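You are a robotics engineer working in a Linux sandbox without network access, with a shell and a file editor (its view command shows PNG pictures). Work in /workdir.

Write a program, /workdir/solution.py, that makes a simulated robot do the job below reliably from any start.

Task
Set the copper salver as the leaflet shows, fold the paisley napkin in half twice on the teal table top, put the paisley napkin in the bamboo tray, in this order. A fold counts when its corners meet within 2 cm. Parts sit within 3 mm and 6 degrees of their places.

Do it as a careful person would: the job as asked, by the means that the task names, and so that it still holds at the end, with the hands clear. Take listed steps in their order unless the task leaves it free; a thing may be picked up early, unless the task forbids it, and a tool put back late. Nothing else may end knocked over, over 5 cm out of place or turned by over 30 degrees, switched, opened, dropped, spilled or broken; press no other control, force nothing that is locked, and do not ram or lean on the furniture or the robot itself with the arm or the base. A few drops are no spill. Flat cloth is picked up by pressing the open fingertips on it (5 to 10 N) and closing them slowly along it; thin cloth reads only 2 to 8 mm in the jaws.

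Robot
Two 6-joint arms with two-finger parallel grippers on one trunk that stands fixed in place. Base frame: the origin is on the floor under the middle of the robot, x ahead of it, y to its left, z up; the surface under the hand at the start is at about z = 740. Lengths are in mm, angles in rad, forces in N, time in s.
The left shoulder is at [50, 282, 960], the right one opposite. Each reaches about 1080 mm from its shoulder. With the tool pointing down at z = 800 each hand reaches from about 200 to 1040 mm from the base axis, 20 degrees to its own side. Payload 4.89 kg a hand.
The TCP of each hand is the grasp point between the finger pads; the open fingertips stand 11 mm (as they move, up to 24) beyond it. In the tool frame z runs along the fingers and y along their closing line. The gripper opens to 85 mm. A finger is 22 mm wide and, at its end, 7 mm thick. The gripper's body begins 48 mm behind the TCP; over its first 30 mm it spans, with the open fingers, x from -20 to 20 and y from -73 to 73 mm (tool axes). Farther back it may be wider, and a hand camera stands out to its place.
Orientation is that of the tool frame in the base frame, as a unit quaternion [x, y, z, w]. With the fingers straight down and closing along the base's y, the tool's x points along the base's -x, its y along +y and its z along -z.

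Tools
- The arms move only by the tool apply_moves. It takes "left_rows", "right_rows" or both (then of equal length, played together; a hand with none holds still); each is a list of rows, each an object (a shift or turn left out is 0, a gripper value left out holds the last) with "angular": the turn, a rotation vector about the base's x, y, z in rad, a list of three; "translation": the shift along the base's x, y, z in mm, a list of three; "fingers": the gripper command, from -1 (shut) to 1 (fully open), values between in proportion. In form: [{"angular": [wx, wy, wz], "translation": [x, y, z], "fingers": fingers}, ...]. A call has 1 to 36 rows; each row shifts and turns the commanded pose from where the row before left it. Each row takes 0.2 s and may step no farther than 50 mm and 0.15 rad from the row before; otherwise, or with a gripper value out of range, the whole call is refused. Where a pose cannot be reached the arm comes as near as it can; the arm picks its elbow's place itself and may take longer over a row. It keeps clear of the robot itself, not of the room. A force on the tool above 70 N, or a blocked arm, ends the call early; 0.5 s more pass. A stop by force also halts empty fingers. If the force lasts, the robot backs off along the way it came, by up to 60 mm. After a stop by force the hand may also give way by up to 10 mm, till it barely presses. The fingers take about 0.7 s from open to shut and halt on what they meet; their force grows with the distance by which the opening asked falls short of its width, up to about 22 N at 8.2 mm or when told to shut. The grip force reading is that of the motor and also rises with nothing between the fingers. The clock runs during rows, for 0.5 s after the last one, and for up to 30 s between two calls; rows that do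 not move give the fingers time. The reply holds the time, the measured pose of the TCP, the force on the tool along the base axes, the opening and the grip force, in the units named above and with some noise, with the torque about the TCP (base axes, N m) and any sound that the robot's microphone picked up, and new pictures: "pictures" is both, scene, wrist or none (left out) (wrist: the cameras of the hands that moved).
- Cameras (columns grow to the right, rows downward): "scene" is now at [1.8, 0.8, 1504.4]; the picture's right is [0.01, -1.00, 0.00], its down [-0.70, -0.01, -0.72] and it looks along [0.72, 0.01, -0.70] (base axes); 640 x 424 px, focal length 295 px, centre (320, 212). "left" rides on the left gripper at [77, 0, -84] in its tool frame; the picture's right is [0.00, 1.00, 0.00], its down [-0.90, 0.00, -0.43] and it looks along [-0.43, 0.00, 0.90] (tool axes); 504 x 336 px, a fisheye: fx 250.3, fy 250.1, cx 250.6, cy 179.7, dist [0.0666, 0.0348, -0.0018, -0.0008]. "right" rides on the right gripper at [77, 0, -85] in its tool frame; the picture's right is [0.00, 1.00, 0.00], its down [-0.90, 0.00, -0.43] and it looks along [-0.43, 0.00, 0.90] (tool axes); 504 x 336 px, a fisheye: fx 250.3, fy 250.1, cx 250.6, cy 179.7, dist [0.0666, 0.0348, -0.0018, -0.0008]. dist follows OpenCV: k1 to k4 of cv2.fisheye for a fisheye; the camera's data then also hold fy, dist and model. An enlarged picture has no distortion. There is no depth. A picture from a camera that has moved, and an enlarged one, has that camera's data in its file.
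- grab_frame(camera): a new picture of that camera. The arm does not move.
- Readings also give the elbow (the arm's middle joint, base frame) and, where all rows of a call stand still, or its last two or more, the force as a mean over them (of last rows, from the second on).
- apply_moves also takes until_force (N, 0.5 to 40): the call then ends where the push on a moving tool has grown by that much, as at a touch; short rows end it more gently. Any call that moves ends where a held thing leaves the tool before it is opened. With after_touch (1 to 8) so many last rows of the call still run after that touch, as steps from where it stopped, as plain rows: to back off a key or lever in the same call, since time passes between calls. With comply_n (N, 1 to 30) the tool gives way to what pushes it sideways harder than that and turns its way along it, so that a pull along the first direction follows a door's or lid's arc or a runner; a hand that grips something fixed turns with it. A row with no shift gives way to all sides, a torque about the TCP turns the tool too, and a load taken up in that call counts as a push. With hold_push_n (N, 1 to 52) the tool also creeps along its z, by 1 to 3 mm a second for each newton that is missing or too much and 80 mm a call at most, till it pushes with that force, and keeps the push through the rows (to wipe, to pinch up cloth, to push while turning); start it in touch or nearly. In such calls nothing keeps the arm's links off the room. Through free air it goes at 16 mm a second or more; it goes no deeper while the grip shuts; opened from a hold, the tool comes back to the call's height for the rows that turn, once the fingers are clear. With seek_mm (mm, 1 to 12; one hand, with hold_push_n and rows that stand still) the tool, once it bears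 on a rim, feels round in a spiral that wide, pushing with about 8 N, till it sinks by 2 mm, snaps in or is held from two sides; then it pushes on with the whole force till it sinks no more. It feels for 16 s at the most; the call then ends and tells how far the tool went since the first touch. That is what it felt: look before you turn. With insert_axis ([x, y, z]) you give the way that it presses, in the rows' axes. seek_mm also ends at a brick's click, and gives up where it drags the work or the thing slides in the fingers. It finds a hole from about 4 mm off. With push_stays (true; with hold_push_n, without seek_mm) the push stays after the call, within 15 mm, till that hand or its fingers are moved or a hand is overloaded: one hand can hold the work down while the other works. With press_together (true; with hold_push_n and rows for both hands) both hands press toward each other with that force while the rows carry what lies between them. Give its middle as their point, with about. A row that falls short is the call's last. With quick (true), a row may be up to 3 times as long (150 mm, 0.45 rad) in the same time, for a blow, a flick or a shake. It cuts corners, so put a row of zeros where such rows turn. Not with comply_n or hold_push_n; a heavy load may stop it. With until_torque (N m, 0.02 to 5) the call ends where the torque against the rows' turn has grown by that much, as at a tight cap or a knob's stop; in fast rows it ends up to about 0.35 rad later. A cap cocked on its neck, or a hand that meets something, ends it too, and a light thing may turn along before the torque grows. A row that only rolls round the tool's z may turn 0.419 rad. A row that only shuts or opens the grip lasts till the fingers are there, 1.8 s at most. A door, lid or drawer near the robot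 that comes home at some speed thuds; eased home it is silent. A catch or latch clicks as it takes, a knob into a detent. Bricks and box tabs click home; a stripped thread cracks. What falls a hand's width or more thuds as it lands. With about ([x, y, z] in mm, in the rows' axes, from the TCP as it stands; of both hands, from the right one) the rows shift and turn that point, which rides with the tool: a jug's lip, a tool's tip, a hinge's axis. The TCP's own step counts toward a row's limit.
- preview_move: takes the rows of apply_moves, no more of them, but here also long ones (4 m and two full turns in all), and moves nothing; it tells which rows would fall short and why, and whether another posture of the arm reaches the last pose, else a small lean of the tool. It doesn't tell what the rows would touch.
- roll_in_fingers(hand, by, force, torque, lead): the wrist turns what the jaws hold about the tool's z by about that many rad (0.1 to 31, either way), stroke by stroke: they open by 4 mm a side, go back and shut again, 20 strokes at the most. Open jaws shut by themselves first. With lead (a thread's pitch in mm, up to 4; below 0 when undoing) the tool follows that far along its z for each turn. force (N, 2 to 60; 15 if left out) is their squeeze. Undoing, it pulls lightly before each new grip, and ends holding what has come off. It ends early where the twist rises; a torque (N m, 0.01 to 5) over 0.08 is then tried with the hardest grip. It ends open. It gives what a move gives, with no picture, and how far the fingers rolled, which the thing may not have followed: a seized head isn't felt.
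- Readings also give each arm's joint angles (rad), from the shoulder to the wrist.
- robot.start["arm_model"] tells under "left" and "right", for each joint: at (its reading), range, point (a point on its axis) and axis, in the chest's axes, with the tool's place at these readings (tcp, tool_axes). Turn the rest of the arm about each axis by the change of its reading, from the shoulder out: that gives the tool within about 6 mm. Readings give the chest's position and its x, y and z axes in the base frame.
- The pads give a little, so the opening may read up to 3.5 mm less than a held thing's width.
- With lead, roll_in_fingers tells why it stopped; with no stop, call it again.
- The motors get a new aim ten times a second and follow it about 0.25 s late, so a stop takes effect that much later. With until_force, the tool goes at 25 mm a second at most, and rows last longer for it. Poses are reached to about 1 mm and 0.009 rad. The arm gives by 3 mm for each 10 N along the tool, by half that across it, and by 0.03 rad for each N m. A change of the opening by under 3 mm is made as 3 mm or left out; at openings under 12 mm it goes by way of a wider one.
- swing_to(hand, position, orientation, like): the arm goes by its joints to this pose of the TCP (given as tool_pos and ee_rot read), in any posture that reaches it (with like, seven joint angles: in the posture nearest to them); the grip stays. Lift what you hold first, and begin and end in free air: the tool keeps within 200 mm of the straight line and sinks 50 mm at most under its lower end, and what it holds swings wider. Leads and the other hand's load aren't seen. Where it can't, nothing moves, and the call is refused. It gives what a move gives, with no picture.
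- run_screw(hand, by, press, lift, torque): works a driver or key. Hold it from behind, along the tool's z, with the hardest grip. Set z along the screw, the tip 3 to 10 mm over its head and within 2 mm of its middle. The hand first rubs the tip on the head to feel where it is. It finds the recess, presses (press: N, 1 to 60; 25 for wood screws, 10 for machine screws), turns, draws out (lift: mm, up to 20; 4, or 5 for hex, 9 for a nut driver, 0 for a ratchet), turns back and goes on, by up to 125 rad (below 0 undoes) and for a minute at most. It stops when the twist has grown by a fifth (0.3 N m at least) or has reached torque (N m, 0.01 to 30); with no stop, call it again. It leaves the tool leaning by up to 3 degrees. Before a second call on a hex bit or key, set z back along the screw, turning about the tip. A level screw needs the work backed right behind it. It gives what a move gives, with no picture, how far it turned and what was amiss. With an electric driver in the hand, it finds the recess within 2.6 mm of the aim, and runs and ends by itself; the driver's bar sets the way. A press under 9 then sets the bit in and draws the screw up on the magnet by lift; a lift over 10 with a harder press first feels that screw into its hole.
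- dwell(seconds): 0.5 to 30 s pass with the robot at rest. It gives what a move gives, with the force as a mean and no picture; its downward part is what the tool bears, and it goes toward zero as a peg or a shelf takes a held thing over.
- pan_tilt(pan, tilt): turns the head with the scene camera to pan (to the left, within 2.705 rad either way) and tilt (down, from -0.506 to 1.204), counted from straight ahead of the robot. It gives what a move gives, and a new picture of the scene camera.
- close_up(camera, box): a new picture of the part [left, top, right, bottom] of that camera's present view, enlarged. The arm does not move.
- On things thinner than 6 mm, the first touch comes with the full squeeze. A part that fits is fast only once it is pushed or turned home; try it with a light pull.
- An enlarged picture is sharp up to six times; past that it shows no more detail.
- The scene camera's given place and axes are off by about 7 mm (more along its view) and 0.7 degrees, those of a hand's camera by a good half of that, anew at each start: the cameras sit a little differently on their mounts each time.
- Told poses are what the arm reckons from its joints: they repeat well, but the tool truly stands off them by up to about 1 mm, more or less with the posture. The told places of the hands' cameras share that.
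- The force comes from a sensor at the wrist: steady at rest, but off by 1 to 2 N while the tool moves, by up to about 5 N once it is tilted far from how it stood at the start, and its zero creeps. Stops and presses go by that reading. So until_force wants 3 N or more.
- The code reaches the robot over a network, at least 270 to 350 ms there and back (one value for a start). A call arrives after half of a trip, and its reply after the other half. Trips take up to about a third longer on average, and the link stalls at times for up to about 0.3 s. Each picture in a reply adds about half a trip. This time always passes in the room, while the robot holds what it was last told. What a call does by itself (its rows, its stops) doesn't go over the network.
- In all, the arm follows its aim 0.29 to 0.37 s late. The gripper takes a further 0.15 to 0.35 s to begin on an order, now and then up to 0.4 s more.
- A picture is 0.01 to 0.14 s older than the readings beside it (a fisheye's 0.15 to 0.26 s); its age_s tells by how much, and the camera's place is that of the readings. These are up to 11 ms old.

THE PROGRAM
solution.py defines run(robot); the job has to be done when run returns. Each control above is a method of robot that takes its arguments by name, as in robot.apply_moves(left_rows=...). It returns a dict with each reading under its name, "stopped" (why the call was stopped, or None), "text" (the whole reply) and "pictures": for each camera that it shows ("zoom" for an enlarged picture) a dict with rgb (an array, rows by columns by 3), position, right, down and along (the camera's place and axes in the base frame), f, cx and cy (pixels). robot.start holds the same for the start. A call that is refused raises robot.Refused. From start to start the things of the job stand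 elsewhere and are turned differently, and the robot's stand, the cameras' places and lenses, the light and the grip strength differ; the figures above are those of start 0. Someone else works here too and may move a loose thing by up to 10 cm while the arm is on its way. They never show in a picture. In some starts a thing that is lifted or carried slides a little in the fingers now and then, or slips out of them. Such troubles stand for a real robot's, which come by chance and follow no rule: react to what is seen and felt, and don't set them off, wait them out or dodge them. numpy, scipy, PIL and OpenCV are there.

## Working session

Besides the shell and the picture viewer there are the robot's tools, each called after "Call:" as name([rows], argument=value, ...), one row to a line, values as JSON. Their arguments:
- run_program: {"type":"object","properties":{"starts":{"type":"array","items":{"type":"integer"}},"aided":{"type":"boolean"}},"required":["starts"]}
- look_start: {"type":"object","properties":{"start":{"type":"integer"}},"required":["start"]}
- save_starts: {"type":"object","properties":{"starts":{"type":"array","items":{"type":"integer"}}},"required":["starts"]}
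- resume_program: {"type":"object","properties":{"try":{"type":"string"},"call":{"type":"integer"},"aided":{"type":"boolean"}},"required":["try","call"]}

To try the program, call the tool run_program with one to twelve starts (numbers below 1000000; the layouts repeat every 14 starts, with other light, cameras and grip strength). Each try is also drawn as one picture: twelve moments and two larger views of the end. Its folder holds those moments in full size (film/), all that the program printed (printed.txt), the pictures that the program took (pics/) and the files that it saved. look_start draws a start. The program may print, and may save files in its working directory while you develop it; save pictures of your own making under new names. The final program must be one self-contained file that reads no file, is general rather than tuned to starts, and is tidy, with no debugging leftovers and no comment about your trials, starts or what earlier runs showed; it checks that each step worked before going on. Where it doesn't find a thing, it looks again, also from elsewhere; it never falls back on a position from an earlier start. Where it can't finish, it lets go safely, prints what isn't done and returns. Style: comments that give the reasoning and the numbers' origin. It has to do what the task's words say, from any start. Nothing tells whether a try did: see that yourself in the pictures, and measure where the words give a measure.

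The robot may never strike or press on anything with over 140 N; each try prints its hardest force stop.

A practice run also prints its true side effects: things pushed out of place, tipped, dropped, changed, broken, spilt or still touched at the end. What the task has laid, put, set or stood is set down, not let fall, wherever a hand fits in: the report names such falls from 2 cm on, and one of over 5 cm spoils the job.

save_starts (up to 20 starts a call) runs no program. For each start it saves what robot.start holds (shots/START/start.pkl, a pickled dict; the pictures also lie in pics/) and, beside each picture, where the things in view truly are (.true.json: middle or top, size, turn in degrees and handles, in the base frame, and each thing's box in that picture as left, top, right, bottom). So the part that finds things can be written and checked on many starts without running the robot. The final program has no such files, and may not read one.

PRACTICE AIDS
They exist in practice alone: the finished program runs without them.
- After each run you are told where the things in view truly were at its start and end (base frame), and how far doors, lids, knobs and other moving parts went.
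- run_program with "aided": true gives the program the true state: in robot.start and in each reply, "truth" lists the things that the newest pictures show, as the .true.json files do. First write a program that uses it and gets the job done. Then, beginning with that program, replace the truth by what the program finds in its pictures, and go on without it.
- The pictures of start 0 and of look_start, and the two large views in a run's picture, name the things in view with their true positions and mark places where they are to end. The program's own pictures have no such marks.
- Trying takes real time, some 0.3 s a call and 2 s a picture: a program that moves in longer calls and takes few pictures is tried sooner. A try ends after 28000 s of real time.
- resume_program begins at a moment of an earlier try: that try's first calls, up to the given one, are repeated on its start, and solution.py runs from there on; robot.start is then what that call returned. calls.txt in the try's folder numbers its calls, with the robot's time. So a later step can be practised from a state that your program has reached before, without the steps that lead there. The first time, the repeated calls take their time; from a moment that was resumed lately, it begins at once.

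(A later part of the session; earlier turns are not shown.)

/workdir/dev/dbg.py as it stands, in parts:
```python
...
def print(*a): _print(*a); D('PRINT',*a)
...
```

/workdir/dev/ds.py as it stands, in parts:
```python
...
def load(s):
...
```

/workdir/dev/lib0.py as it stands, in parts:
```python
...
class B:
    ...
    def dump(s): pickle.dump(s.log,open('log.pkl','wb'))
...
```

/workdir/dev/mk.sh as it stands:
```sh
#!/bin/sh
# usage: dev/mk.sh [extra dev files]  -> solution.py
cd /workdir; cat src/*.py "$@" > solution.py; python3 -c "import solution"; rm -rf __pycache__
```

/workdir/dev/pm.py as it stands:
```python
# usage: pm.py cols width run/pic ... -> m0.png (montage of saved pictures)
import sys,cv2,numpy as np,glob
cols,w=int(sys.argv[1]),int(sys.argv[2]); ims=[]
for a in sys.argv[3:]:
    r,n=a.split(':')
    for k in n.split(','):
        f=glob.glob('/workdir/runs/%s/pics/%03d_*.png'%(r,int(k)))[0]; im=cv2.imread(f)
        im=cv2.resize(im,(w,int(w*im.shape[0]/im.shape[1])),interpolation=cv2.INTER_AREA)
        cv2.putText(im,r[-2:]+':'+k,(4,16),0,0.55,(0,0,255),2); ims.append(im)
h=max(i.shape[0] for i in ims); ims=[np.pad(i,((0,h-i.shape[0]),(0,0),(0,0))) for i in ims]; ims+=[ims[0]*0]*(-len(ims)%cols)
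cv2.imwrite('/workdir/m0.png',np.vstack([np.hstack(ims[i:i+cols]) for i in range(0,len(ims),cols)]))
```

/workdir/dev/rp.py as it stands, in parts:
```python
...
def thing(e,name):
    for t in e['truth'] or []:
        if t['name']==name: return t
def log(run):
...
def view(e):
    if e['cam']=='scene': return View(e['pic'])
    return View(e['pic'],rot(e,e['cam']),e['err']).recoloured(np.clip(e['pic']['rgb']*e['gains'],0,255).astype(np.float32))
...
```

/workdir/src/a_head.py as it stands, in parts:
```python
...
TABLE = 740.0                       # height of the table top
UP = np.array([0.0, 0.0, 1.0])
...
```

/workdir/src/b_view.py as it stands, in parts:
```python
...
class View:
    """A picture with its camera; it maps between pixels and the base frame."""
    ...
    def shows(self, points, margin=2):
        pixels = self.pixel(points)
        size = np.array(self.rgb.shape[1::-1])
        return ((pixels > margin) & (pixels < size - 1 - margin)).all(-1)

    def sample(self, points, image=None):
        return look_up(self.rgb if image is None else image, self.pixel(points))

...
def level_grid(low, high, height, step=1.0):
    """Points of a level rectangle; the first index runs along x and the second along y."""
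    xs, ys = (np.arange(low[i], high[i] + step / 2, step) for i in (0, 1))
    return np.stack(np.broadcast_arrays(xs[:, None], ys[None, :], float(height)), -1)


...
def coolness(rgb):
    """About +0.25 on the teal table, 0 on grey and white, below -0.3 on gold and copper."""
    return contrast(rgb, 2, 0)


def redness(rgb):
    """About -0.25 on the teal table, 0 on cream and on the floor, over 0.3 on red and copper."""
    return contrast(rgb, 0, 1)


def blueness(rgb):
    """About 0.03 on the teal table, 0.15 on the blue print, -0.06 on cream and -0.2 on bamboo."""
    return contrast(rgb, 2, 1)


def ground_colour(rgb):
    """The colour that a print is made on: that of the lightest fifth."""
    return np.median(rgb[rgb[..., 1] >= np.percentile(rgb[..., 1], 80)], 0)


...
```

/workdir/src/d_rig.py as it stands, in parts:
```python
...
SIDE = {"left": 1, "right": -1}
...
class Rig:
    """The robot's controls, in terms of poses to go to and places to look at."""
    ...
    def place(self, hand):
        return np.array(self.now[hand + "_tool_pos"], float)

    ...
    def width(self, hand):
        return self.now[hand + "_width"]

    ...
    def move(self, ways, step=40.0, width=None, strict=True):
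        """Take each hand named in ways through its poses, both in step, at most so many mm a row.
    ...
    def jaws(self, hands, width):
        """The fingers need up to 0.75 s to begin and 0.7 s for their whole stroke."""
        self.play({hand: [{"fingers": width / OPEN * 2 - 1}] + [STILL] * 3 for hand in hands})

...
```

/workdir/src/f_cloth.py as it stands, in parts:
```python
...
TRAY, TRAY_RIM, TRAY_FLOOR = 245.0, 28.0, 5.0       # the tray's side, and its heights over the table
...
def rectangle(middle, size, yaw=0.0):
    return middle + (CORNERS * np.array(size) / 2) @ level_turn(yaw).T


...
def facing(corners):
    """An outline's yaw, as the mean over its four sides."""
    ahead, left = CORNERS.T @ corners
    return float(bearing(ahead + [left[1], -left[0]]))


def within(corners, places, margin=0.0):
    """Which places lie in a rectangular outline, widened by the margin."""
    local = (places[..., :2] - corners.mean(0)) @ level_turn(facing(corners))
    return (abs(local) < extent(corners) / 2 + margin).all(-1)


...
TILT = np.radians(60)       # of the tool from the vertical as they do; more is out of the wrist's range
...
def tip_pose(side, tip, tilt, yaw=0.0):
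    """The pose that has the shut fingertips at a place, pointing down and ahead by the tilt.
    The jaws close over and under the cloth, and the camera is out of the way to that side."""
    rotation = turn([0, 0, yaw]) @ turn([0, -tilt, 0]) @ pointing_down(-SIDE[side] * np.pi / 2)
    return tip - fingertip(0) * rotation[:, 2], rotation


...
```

View /workdir/m0.png

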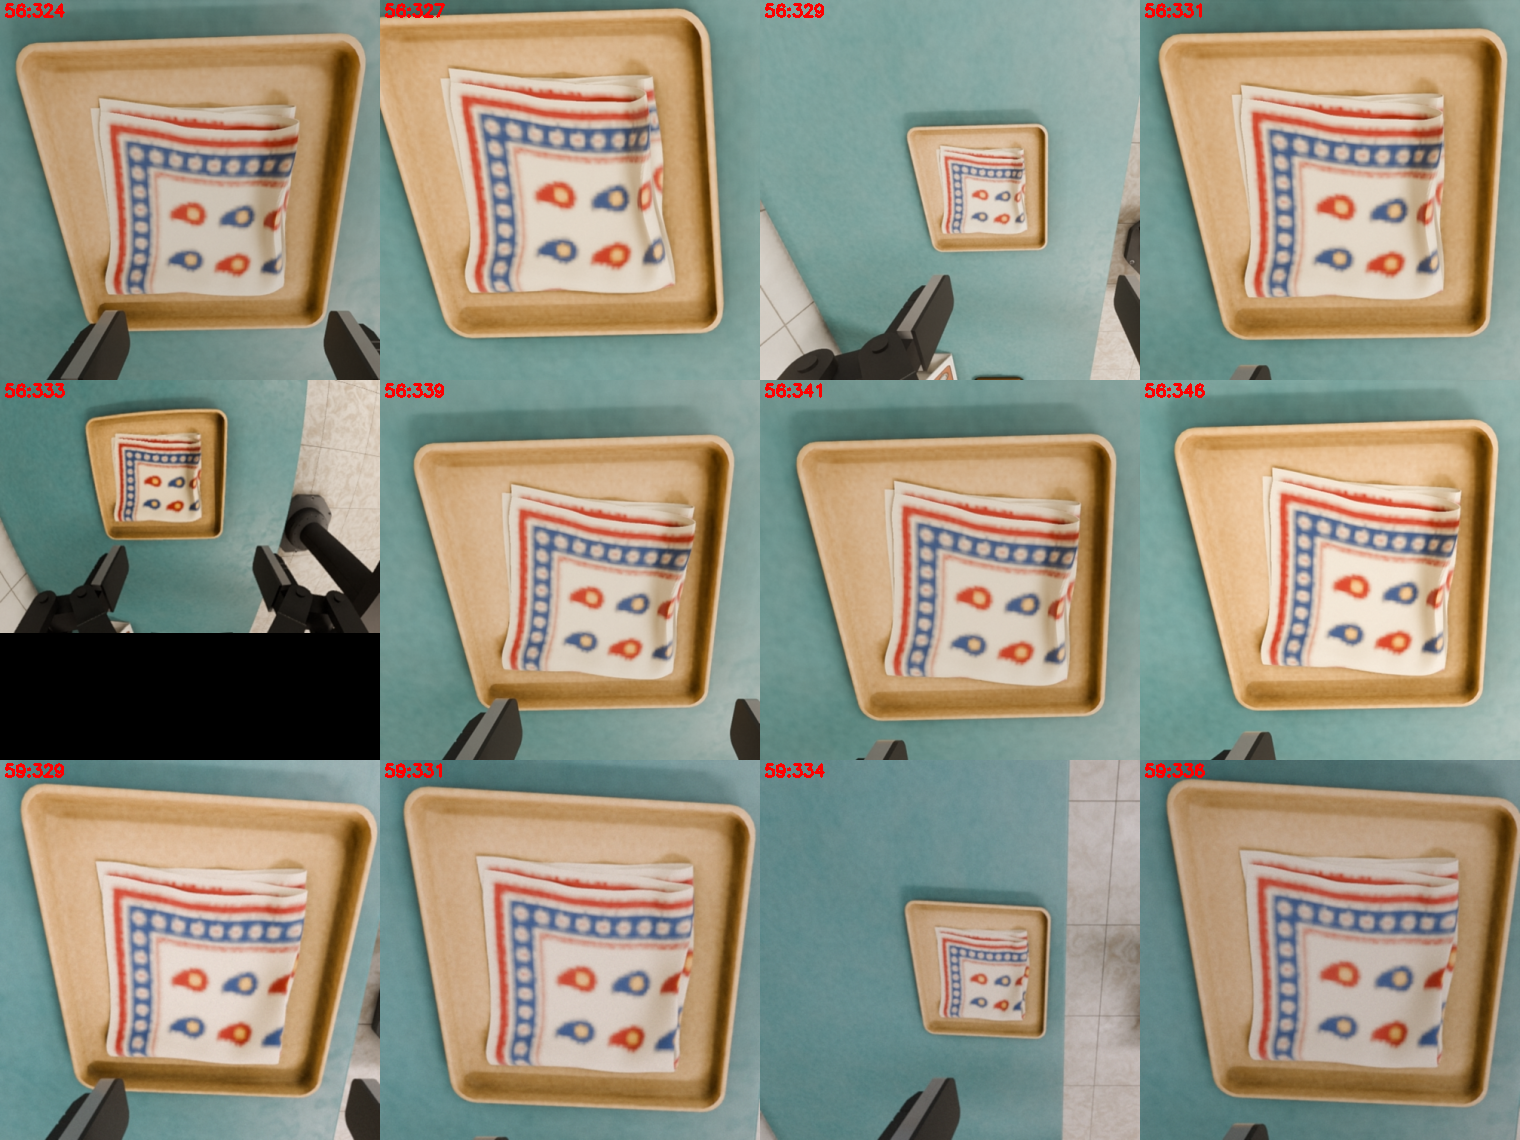

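```bash
cd /workdir; python3 dev/pm.py 4 380 032_start62:254,257,263,270,271,277,283,290,297,298,303; ls runs/032_start59/pics | grep right.png | head -12 | tr '\n' ' '; cat runs/032_start59/pics/$(ls runs/032_start59/pics | grep right.json | sed -n 3p); ls runs/032_start62/film
```

```text
000_right.png 232_right.png 234_right.png 236_right.png 238_right.png 240_right.png 242_right.png 245_right.png 247_right.png 249_right.png 251_right.png 304_right.png {"position": [762.9, -149.7, 974.7], "right": [0.0003, 1.0, 0.0], "down": [0.9025, -0.0004, 0.4305], "along": [0.4305, -0.0002, -0.9025], "f": 250.3, "cx": 250.6, "cy": 179.7, "fy": 250.1, "dist": [0.0666, 0.0348, -0.0018, -0.0008], "model": "fisheye", "age_s": 0.217}00_0s.png
01_22s.png
02_46s.png
03_76s.png
04_101s.png
05_132s.png
06_172s.png
07_218s.png
08_279s.png
09_351s.png
10_420s.png
11_517s.png
```

View /workdir/m0.png

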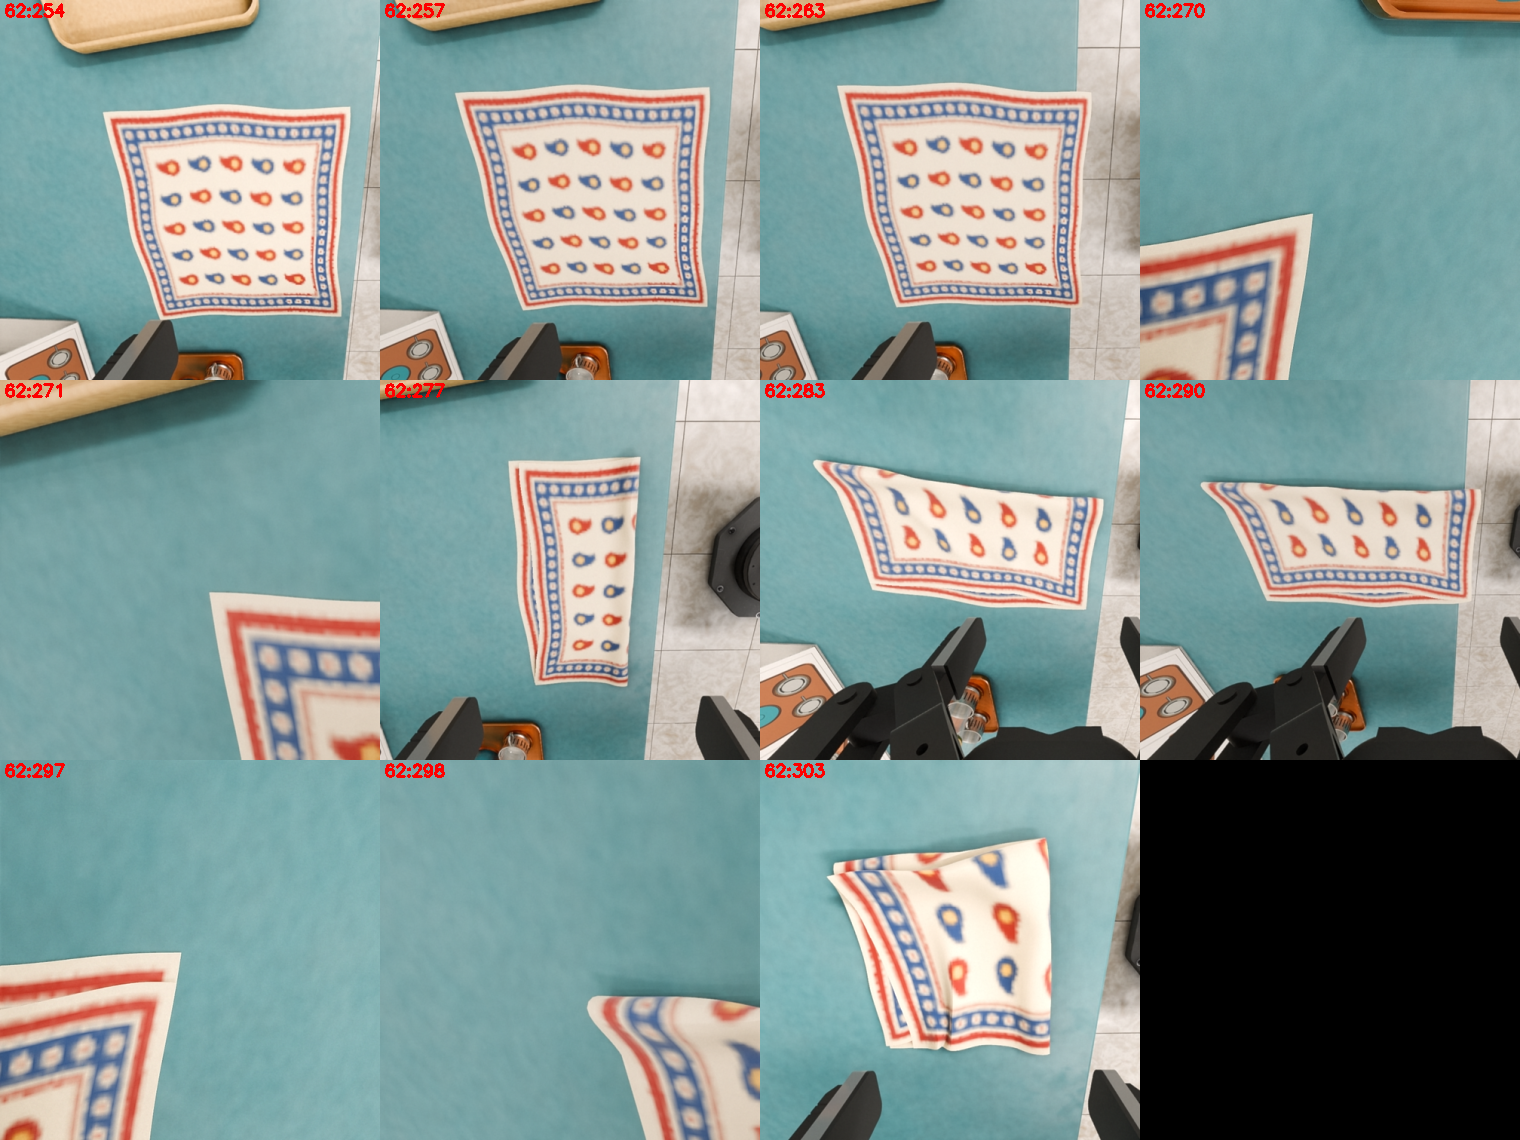

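```bash
cd /workdir; tail -24 runs/032_start62/calls.txt | tr '\n' ';'; python3 - <<'E'
import cv2,numpy as np
a=cv2.imread('runs/032_start62/pics/303_zoom.png'); print(a.shape)
h=a.shape[0]
a=cv2.resize(a[int(.15*h):int(.85*h),int(.12*h):int(.82*h)],(700,700),interpolation=cv2.INTER_CUBIC)
b=cv2.imread('runs/032_start62/film/11_517s.png'); print(b.shape)
b=cv2.resize(b,(int(700*b.shape[1]/b.shape[0]),700))
cv2.imwrite('m0.png',np.hstack([a,b]))
E
```

```text
240 453.4 s apply_moves;241 459.4 s apply_moves;242 461.3 s apply_moves;243 464.5 s apply_moves;244 464.7 s close_up;245 469.6 s apply_moves;246 471.5 s apply_moves;247 474.1 s apply_moves;248 476.0 s apply_moves;249 480.2 s apply_moves;250 480.5 s close_up;251 486.1 s apply_moves;252 488.0 s apply_moves;253 490.0 s apply_moves;254 492.5 s apply_moves;255 496.9 s apply_moves;256 497.1 s close_up;257 497.6 s close_up;258 502.3 s apply_moves;259 505.5 s apply_moves;260 507.6 s apply_moves;261 512.4 s apply_moves;262 512.6 s close_up;263 517.3 s apply_moves;(504, 504, 3)
(400, 640, 3)
```

View /workdir/m0.png

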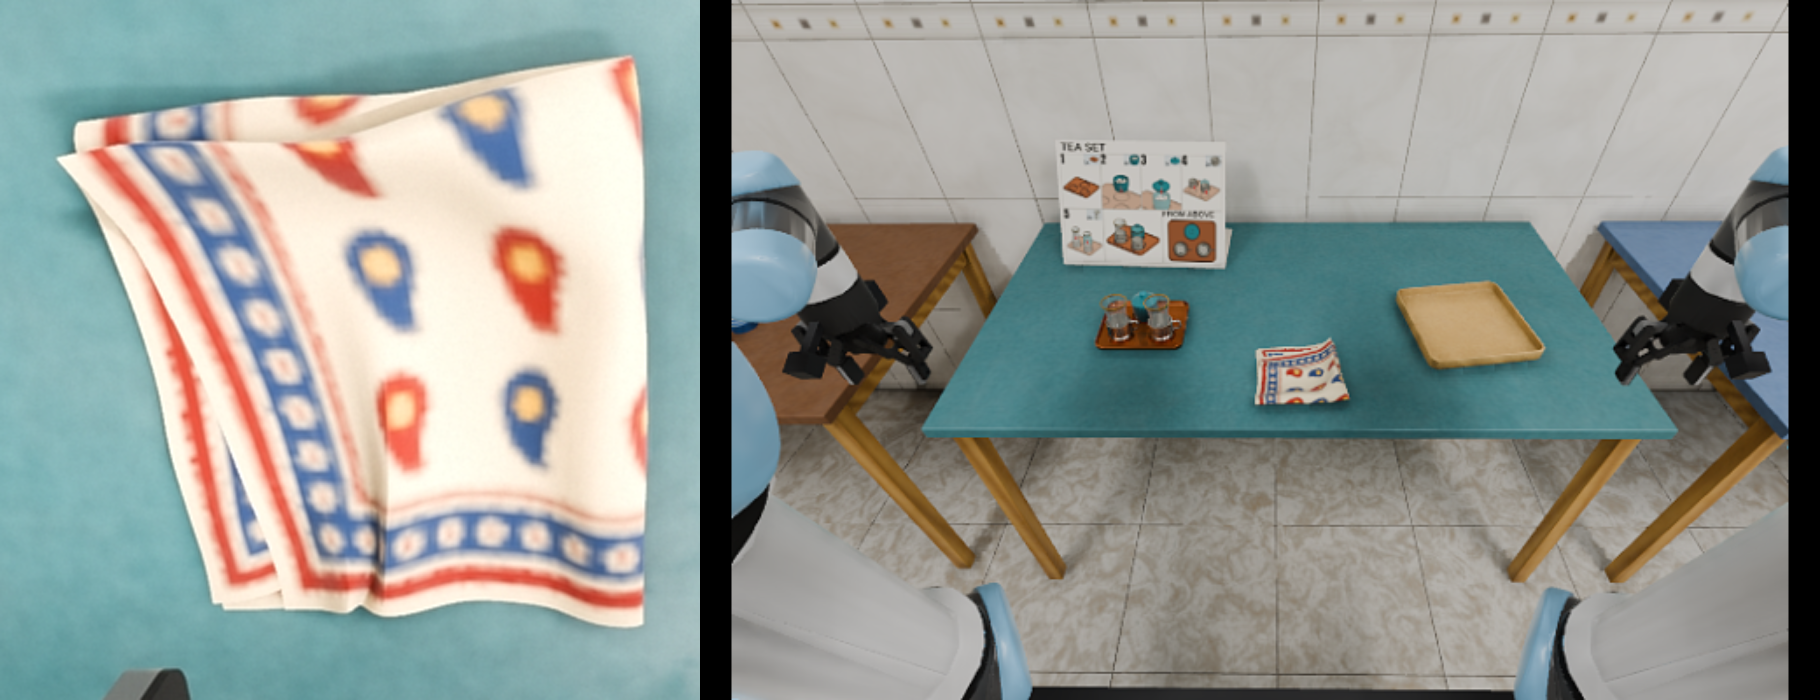

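```bash
cd /workdir; cat > dev/x5.py <<'E'

# resume test-bed for the release of a fold
def bare_rig(robot):
    rig=Rig.__new__(Rig); rig.robot=robot; rig.now=robot.start
    rig.error={h:np.zeros(6) for h in SIDE}; rig.gains={h:np.ones(3) for h in SIDE}
    return rig
IMS=[]
def snap(rig,tag,cams=('left',)):
    for c in cams:
        r=rig.robot.close_up(camera=c,box=[130,120,370,300]); im=r['pictures']['zoom']['rgb'][...,::-1].copy()
        im=cv2.resize(im,(400,300),interpolation=cv2.INTER_AREA); cv2.putText(im,tag,(4,16),0,.55,(0,0,255),2); IMS.append(im)
    t=[t for t in r.get('truth') or [] if t['name']=='paisley napkin']
    print(tag,np.round(t[0]['own_corners']).astype(int).tolist() if t else None,[round(rig.width(h),1) for h in SIDE],np.round(rig.place('left')))
def save(cols=4):
    ims=IMS+[IMS[0]*0]*(-len(IMS)%cols)
    cv2.imwrite('seq.png',np.vstack([np.hstack(ims[i:i+cols]) for i in range(0,len(ims),cols)]))
E
cat > dev/x5run.py <<'E'
def run(robot):
    rig=bare_rig(robot); both=('left','right')
    snap(rig,'down',both)
    rig.jaws(SIDE,30); snap(rig,'open30',both)
    for k in (15,55):
        rig.move({h:[(rig.place(h)+k*UP,None)] for h in SIDE},step=15,strict=False); snap(rig,'up%d'%k,both)
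    save()
E
dev/mk.sh dev/x5.py dev/x5run.py
```

```text
(no output)
```

Call:
resume_program(try="032_start62", call=258, aided=true)

```text
start 62: the program ran to its end; ended at 513 s after 11 calls; force stops 0; side effects: none; picture: runs/033_start62/film.png
truly, at the start (base frame, mm): glass holder middle [686.0, 448.0, 760.0], turned 107.0 degrees; guest glass middle [783.0, 547.0, 780.0], turned 114.0 degrees; glass holder middle [751.0, 348.0, 760.0], turned 87.0 degrees; guest glass middle [631.0, 284.0, 780.0], turned -144.0 degrees; sugar pot middle [748.0, 164.0, 760.0], turned -95.0 degrees; sugar pot lid middle [658.0, 193.0, 755.0], turned -97.0 degrees; paisley napkin middle [788.0, -70.0, 740.0], its own corners [[606.0, 102.0, 741.0], [620.0, -241.0, 741.0], [961.0, -235.0, 741.0], [947.0, 109.0, 741.0]], 100% lying open; teal table top top [963.0, -50.0, 740.0], turned -90.0 degrees; guest basket top [875.0, -435.0, 745.0], turned -82.0 degrees; copper salver middle [878.0, 280.0, 746.0], turned -90.0 degrees; bamboo tray middle [875.0, -435.0, 754.0], turned -82.0 degrees
truly, at the end (base frame, mm): glass holder middle [847.0, 315.0, 764.0], turned -92.0 degrees; guest glass middle [848.0, 325.0, 794.0], turned 99.0 degrees; glass holder middle [848.0, 225.0, 764.0], turned -88.0 degrees; guest glass middle [848.0, 234.0, 794.0], turned -148.0 degrees; sugar pot middle [915.0, 280.0, 764.0], turned -81.0 degrees; sugar pot lid middle [916.0, 279.0, 792.0], turned -87.0 degrees; paisley napkin middle [726.0, -64.0, 745.0], its own corners [[804.0, 22.0, 742.0], [799.0, 14.0, 742.0], [800.0, 27.0, 741.0], [775.0, 22.0, 745.0]], 27% lying open; teal table top top [963.0, -50.0, 740.0], turned -90.0 degrees; guest basket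 top [875.0, -435.0, 745.0], turned -82.0 degrees; copper salver middle [878.0, 280.0, 746.0], turned -90.0 degrees; bamboo tray middle [875.0, -435.0, 754.0], turned -82.0 degrees
down [[766, 21, 765], [800, 9, 744], [803, 22, 741], [766, 20, 769]] [2.0, 2.8] [766.   3. 776.]
open30 [[775, 19, 777], [799, 13, 744], [800, 26, 741], [764, 25, 751]] [30.0, 30.5] [765.   4. 775.]
up15 [[774, 9, 783], [799, 13, 744], [800, 26, 741], [768, 23, 753]] [30.0, 30.5] [766.   4. 790.]
up55 [[804, 22, 742], [799, 14, 742], [800, 27, 741], [775, 22, 745]] [30.0, 30.5] [765.   4. 845.]
```

View /workdir/runs/033_start62/seq.png

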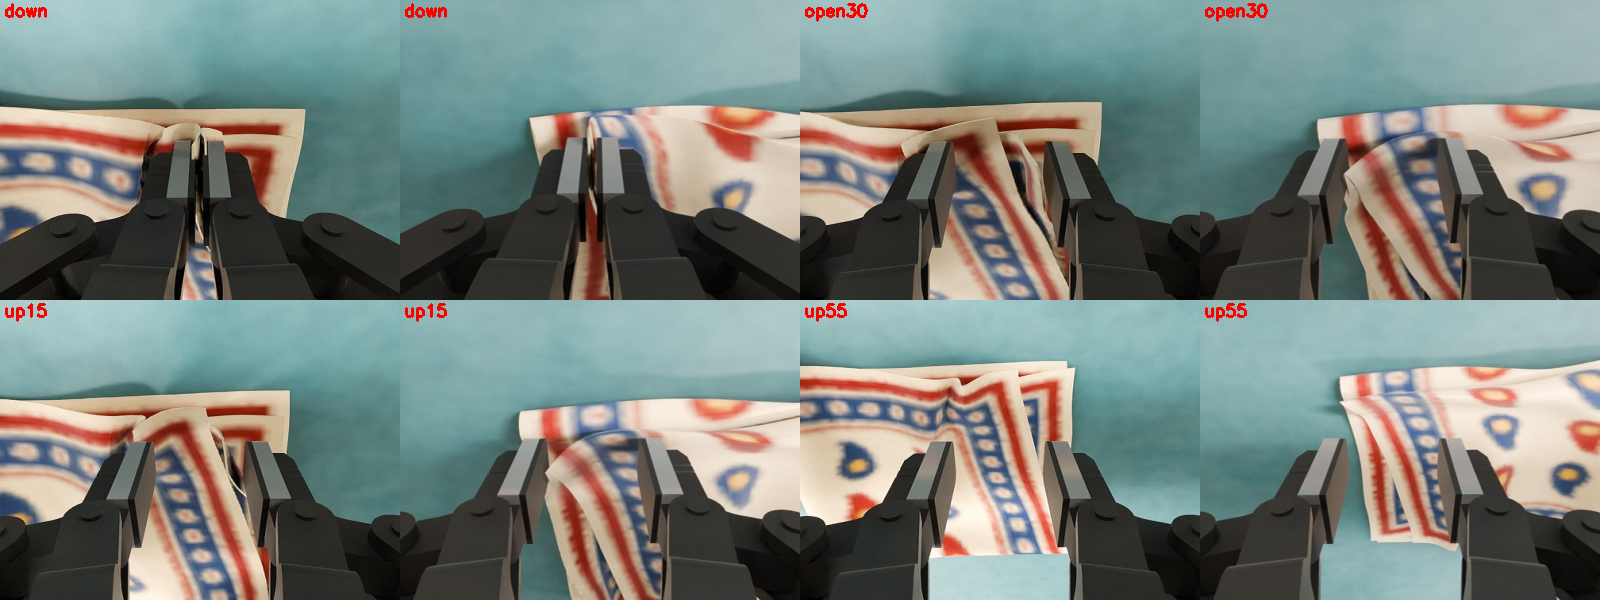

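```bash
cd /workdir; cat > dev/x5run.py <<'E'
def run(robot):
    rig=bare_rig(robot); both=('left','right')
    rig.jaws(SIDE,14); snap(rig,'open14',both)
    for k in ((10,0,6),(15,0,10),(10,0,54)):
        rig.move({h:[(rig.place(h)+k,None)] for h in SIDE},step=8,strict=False); snap(rig,'%s'%(k,),both)
    save()
E
dev/mk.sh dev/x5.py dev/x5run.py
```

```text
(no output)
```

Call:
resume_program(try="032_start62", call=258, aided=true)

```text
start 62: the program ran to its end; ended at 515 s after 12 calls; force stops 0; side effects: none; picture: runs/034_start62/film.png
truly, at the start (base frame, mm): glass holder middle [686.0, 448.0, 760.0], turned 107.0 degrees; guest glass middle [783.0, 547.0, 780.0], turned 114.0 degrees; glass holder middle [751.0, 348.0, 760.0], turned 87.0 degrees; guest glass middle [631.0, 284.0, 780.0], turned -144.0 degrees; sugar pot middle [748.0, 164.0, 760.0], turned -95.0 degrees; sugar pot lid middle [658.0, 193.0, 755.0], turned -97.0 degrees; paisley napkin middle [788.0, -70.0, 740.0], its own corners [[606.0, 102.0, 741.0], [620.0, -241.0, 741.0], [961.0, -235.0, 741.0], [947.0, 109.0, 741.0]], 100% lying open; teal table top top [963.0, -50.0, 740.0], turned -90.0 degrees; guest basket top [875.0, -435.0, 745.0], turned -82.0 degrees; copper salver middle [878.0, 280.0, 746.0], turned -90.0 degrees; bamboo tray middle [875.0, -435.0, 754.0], turned -82.0 degrees
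truly, at the end (base frame, mm): glass holder middle [847.0, 315.0, 764.0], turned -92.0 degrees; guest glass middle [848.0, 325.0, 794.0], turned 99.0 degrees; glass holder middle [848.0, 225.0, 764.0], turned -88.0 degrees; guest glass middle [848.0, 234.0, 794.0], turned -148.0 degrees; sugar pot middle [915.0, 280.0, 764.0], turned -81.0 degrees; sugar pot lid middle [916.0, 279.0, 792.0], turned -87.0 degrees; paisley napkin middle [728.0, -63.0, 745.0], its own corners [[805.0, 22.0, 743.0], [800.0, 13.0, 742.0], [802.0, 26.0, 741.0], [787.0, 21.0, 747.0]], 27% lying open; teal table top top [963.0, -50.0, 740.0], turned -90.0 degrees; copper salver middle [878.0, 280.0, 746.0], turned -90.0 degrees; bamboo tray middle [875.0, -435.0, 754.0], turned -82.0 degrees
open14 [[771, 18, 776], [800, 12, 744], [802, 25, 741], [770, 21, 758]] [14.0, 14.3] [766.   4. 775.]
(10, 0, 6) [[777, 12, 781], [800, 13, 744], [802, 26, 741], [775, 19, 765]] [14.0, 14.3] [775.   4. 781.]
(15, 0, 10) [[805, 22, 743], [800, 13, 742], [802, 26, 741], [787, 21, 747]] [14.0, 14.3] [790.   3. 790.]
(10, 0, 54) [[805, 22, 743], [800, 13, 742], [802, 26, 741], [787, 21, 747]] [14.0, 14.3] [800.   4. 845.]
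```

View /workdir/runs/034_start62/seq.png

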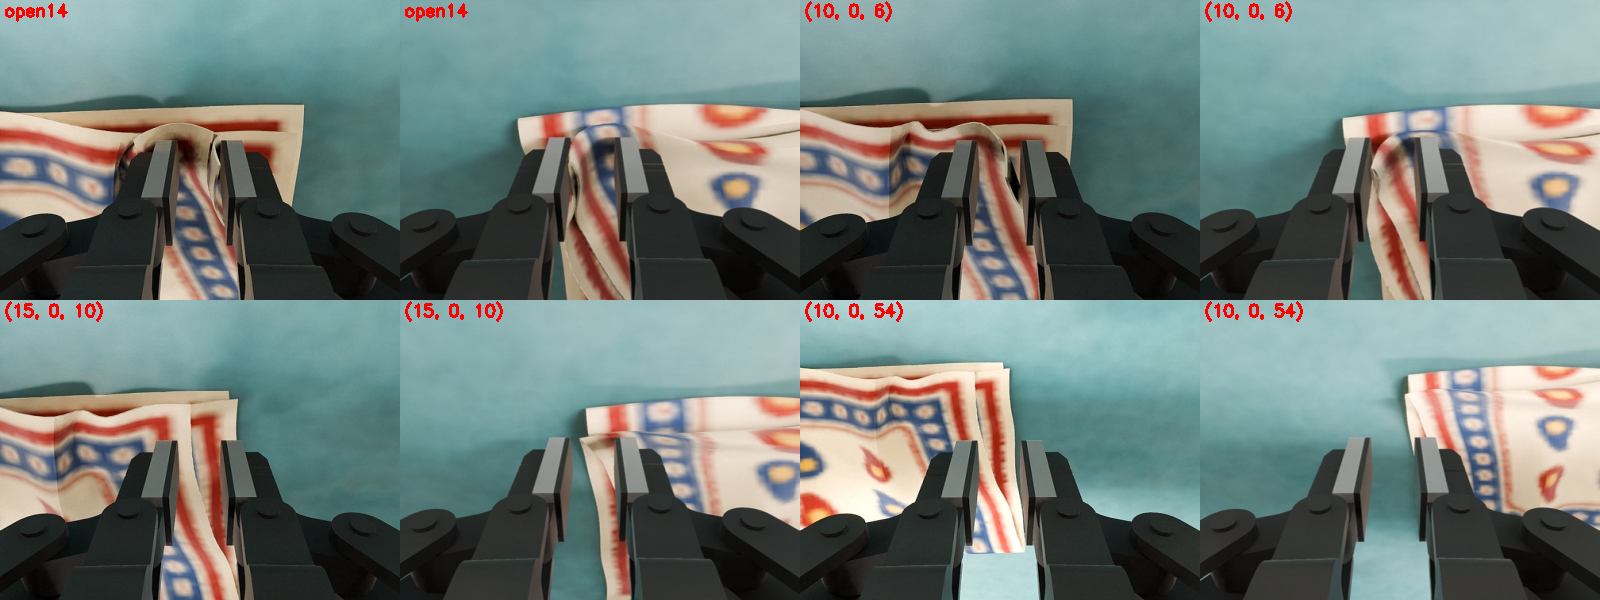

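```bash
cd /workdir; cat > dev/x5run.py <<'E'
def run(robot):
    rig=bare_rig(robot); both=('left','right'); print(rig.place('right'))
    for k in ((6,0,0),(6,0,0)):
        rig.move({h:[(rig.place(h)+np.array(k)*(h=='left'),None)] for h in SIDE},step=8,strict=False); snap(rig,'%s'%(k,))
    rig.jaws(SIDE,14); snap(rig,'open14',both)
    for k in ((10,0,6),(25,0,40)):
        rig.move({h:[(rig.place(h)+k,None)] for h in SIDE},step=8,strict=False); snap(rig,'%s'%(k,),both)
    save()
E
dev/mk.sh dev/x5.py dev/x5run.py
```

```text
(no output)
```

Call:
resume_program(try="032_start62", call=258, aided=true)

```text
start 62: the program ran to its end; ended at 516 s after 13 calls; force stops 0; side effects: none; picture: runs/035_start62/film.png
truly, at the start (base frame, mm): glass holder middle [686.0, 448.0, 760.0], turned 107.0 degrees; guest glass middle [783.0, 547.0, 780.0], turned 114.0 degrees; glass holder middle [751.0, 348.0, 760.0], turned 87.0 degrees; guest glass middle [631.0, 284.0, 780.0], turned -144.0 degrees; sugar pot middle [748.0, 164.0, 760.0], turned -95.0 degrees; sugar pot lid middle [658.0, 193.0, 755.0], turned -97.0 degrees; paisley napkin middle [788.0, -70.0, 740.0], its own corners [[606.0, 102.0, 741.0], [620.0, -241.0, 741.0], [961.0, -235.0, 741.0], [947.0, 109.0, 741.0]], 100% lying open; teal table top top [963.0, -50.0, 740.0], turned -90.0 degrees; guest basket top [875.0, -435.0, 745.0], turned -82.0 degrees; copper salver middle [878.0, 280.0, 746.0], turned -90.0 degrees; bamboo tray middle [875.0, -435.0, 754.0], turned -82.0 degrees
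truly, at the end (base frame, mm): glass holder middle [847.0, 315.0, 764.0], turned -92.0 degrees; guest glass middle [848.0, 325.0, 794.0], turned 99.0 degrees; glass holder middle [848.0, 225.0, 764.0], turned -88.0 degrees; guest glass middle [848.0, 234.0, 794.0], turned -148.0 degrees; sugar pot middle [915.0, 280.0, 764.0], turned -81.0 degrees; sugar pot lid middle [916.0, 279.0, 792.0], turned -87.0 degrees; paisley napkin middle [731.0, -65.0, 745.0], its own corners [[816.0, 16.0, 741.0], [804.0, 10.0, 742.0], [804.0, 23.0, 741.0], [803.0, 18.0, 748.0]], 27% lying open; teal table top top [963.0, -50.0, 740.0], turned -90.0 degrees; copper salver middle [878.0, 280.0, 746.0], turned -90.0 degrees; bamboo tray middle [875.0, -435.0, 754.0], turned -82.0 degrees
[ 788.  -128.   778.4]
(6, 0, 0) [[771, 22, 765], [802, 7, 744], [804, 20, 741], [771, 21, 769]] [2.0, 2.8] [771.   4. 775.]
(6, 0, 0) [[778, 22, 765], [805, 6, 744], [806, 20, 741], [777, 21, 769]] [2.0, 2.8] [777.   4. 775.]
open14 [[783, 18, 773], [804, 8, 744], [805, 22, 741], [782, 16, 772]] [14.0, 14.3] [777.   4. 775.]
(10, 0, 6) [[793, 15, 776], [804, 9, 744], [805, 22, 741], [790, 16, 769]] [14.0, 14.3] [787.   4. 781.]
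(25, 0, 40) [[816, 16, 741], [804, 10, 742], [804, 23, 741], [803, 18, 748]] [14.0, 14.3] [812.   4. 821.]
```

View /workdir/runs/035_start62/seq.png

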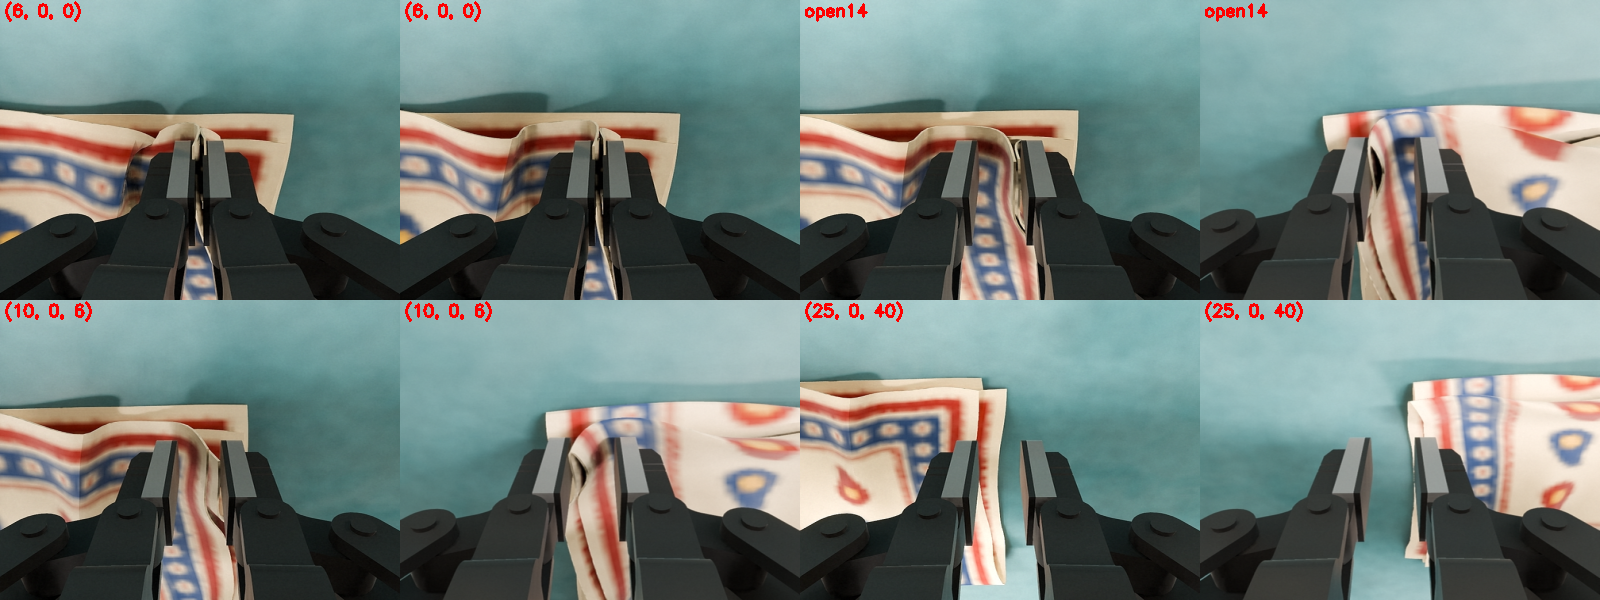

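```bash
cd /workdir; cat > dev/x5run.py <<'E'
def run(robot):
    rig=bare_rig(robot); both=('left','right')
    ends={'left':np.array([766.,4,740]),'right':np.array([788.,-128,740])}
    def follow(marks): rig.move({h:[tip_pose(h,ends[h]+[-b,0,z],s*TILT) for b,z,s in marks] for h in SIDE},step=15,strict=False)
    follow(((130,135,.15),(70,100,0),(25,60,0))); snap(rig,'z60')
    follow(((10,40,0),)); snap(rig,'z40')
    follow(((0,26,0),)); snap(rig,'z26',both)
    rig.jaws(SIDE,14); snap(rig,'open14',both)
    for k in ((35,0,10),):
        rig.move({h:[(rig.place(h)+k,None)] for h in SIDE},step=8,strict=False); snap(rig,'%s'%(k,),both)
    save()
E
dev/mk.sh dev/x5.py dev/x5run.py
```

```text
(no output)
```

Call:
resume_program(try="032_start62", call=257, aided=true)

```text
start 62: the program ran to its end; ended at 513 s after 13 calls; force stops 0; side effects: none; picture: runs/036_start62/film.png
truly, at the start (base frame, mm): glass holder middle [686.0, 448.0, 760.0], turned 107.0 degrees; guest glass middle [783.0, 547.0, 780.0], turned 114.0 degrees; glass holder middle [751.0, 348.0, 760.0], turned 87.0 degrees; guest glass middle [631.0, 284.0, 780.0], turned -144.0 degrees; sugar pot middle [748.0, 164.0, 760.0], turned -95.0 degrees; sugar pot lid middle [658.0, 193.0, 755.0], turned -97.0 degrees; paisley napkin middle [788.0, -70.0, 740.0], its own corners [[606.0, 102.0, 741.0], [620.0, -241.0, 741.0], [961.0, -235.0, 741.0], [947.0, 109.0, 741.0]], 100% lying open; teal table top top [963.0, -50.0, 740.0], turned -90.0 degrees; guest basket top [875.0, -435.0, 745.0], turned -82.0 degrees; copper salver middle [878.0, 280.0, 746.0], turned -90.0 degrees; bamboo tray middle [875.0, -435.0, 754.0], turned -82.0 degrees
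truly, at the end (base frame, mm): glass holder middle [847.0, 315.0, 764.0], turned -92.0 degrees; guest glass middle [848.0, 325.0, 794.0], turned 99.0 degrees; glass holder middle [848.0, 225.0, 764.0], turned -88.0 degrees; guest glass middle [848.0, 234.0, 794.0], turned -148.0 degrees; sugar pot middle [915.0, 280.0, 764.0], turned -81.0 degrees; sugar pot lid middle [916.0, 279.0, 792.0], turned -87.0 degrees; paisley napkin middle [729.0, -64.0, 745.0], its own corners [[812.0, 24.0, 741.0], [798.0, 13.0, 742.0], [800.0, 26.0, 741.0], [809.0, 22.0, 744.0]], 27% lying open; teal table top top [963.0, -50.0, 740.0], turned -90.0 degrees; guest basket top [875.0, -435.0, 745.0], turned -82.0 degrees; copper salver middle [878.0, 280.0, 746.0], turned -90.0 degrees; bamboo tray middle [875.0, -435.0, 754.0], turned -82.0 degrees
z60 [[741, 22, 814], [799, 13, 743], [800, 26, 741], [741, 21, 818]] [2.0, 2.0] [741.   4. 825.]
z40 [[757, 22, 794], [799, 13, 743], [800, 26, 741], [756, 21, 798]] [2.0, 2.0] [756.   4. 805.]
z26 [[766, 22, 780], [798, 13, 744], [800, 26, 741], [766, 21, 785]] [2.0, 2.0] [766.   4. 792.]
open14 [[769, 17, 783], [798, 13, 744], [800, 26, 741], [767, 11, 791]] [14.0, 14.0] [766.   4. 791.]
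(35, 0, 10) [[812, 24, 741], [798, 13, 742], [800, 26, 741], [809, 22, 744]] [14.0, 14.0] [801.   4. 801.]
```

View /workdir/runs/036_start62/seq.png

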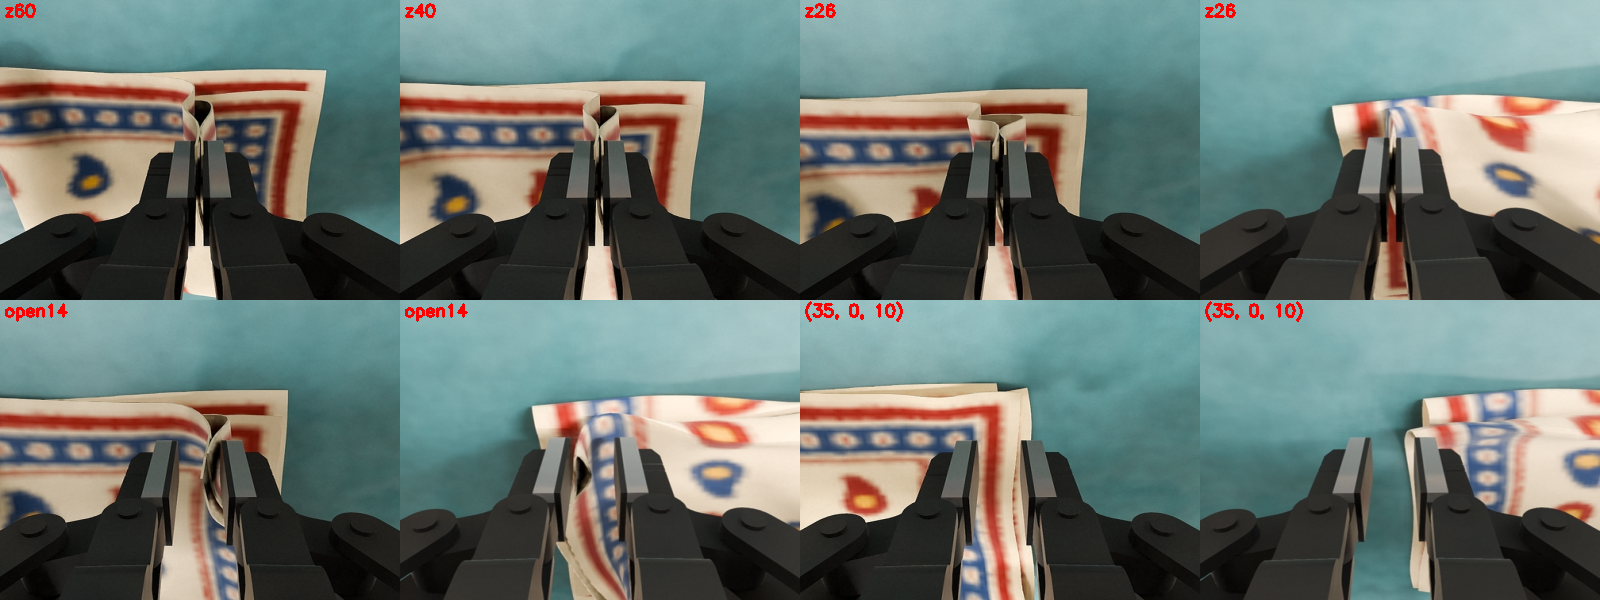

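```bash
cd /workdir
cat >> dev/rp.py <<'E'
import json
def pic(run,n):
    f=glob.glob('/workdir/runs/%s/pics/%03d_*.png'%(run,n))[0]; d=json.load(open(f[:-3]+'json')); d['rgb']=cv2.imread(f)[...,::-1].copy(); return d
E
cat > dev/g1.py <<'E'
exec(open('/workdir/dev/rp.py').read())
cases=[]
for run,ns,nap,tray in (('032_start56',(324,327,329,331),(856,-507),(866,-507,1)),('032_start59',(329,331,334,336),(796,-306),(794,-310,-3))):
    for n in ns: cases.append((run[-2:],View(pic(run,n)),np.array(nap,float),rectangle(np.array(tray[:2]),(TRAY,TRAY),np.radians(tray[2]))))
for d in sorted(glob.glob('/workdir/runs/03[01]_start*')):
    L=log(d); es=[e for e in L if e['tag'].endswith('lay_in_tray/measure') and thing(e,'paisley napkin') and thing(e,'guest basket')]
    if es:
        e=es[-1]; t=thing(e,'guest basket')
        cases.append((d[-2:],view(e),np.array(thing(e,'paisley napkin')['centre'][:2]),rectangle(np.array(t['top'][:2]),(TRAY,TRAY),np.radians(t['yaw']+90))))
pickle.dump([(a,v.__dict__,b,c) for a,v,b,c in cases],open('/workdir/dev/traycases.pkl','wb'))
for name,v,nap,tray in cases:
    g=level_grid(nap-160,nap+160,TABLE+5); rgb=v.sample(g)
    inn=within(rectangle(nap,(150,150),facing(tray)),g); cream=ground_colour(rgb[inn])
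    pale=inn&(abs(redness(rgb)-redness(cream))<0.02)
    bam=within(tray,g,-12)&~within(rectangle(nap,(195,195),facing(tray)),g)&v.shows(g)
    print(name,'cream %.3f'%blueness(cream),np.percentile(blueness(rgb[pale]),[2,10,50]).round(3)*100,'bamboo',np.percentile(blueness(rgb[bam]),[50,90,98]).round(3)*100,'| cool cream',np.percentile(coolness(rgb[pale]),[2,10,50])*100,'bamboo',np.percentile(coolness(rgb[bam]),[50,90,98])*100)
E
python3 dev/g1.py
```

```text
56 cream -0.036 [-5.8 -4.4 -3.6] bamboo [-14.4 -11.2  -5.2] | cool cream [-9.75 -7.98 -6.12] bamboo [-24.2  -19.41  -9.54]
56 cream -0.035 [-5.8 -4.4 -3.6] bamboo [-14.8 -11.9  -4.8] | cool cream [-9.64 -8.02 -6.24] bamboo [-24.71 -20.44  -9.28]
56 cream -0.030 [-4.7 -3.3 -2.8] bamboo [-10.8  -8.8  -4.6] | cool cream [-8.07 -6.6  -4.76] bamboo [-19.24 -15.98  -9.84]
56 cream -0.035 [-6.  -4.4 -3.8] bamboo [-14.9 -11.8  -4.8] | cool cream [-10.15  -8.31  -6.42] bamboo [-24.71 -20.33  -8.88]
59 cream -0.023 [-5.5 -4.3 -2.3] bamboo [-13.2  -9.   -8.2] | cool cream [-10.03  -8.42  -5.41] bamboo [-22.45 -16.88 -15.42]
59 cream -0.022 [-5.2 -4.  -2.2] bamboo [-13.   -9.1  -8.1] | cool cream [-9.68 -7.89 -5.26] bamboo [-22.22 -16.97 -15.43]
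59 cream -0.021 [-5.1 -3.7 -2.1] bamboo [-13.4  -9.3  -8.4] | cool cream [-9.6  -7.77 -5.24] bamboo [-22.88 -17.3  -15.94]
59 cream -0.022 [-5.4 -4.2 -2.4] bamboo [-13.   -9.2  -8.1] | cool cream [-9.97 -8.26 -5.32] bamboo [-22.34 -17.01 -15.54]
```

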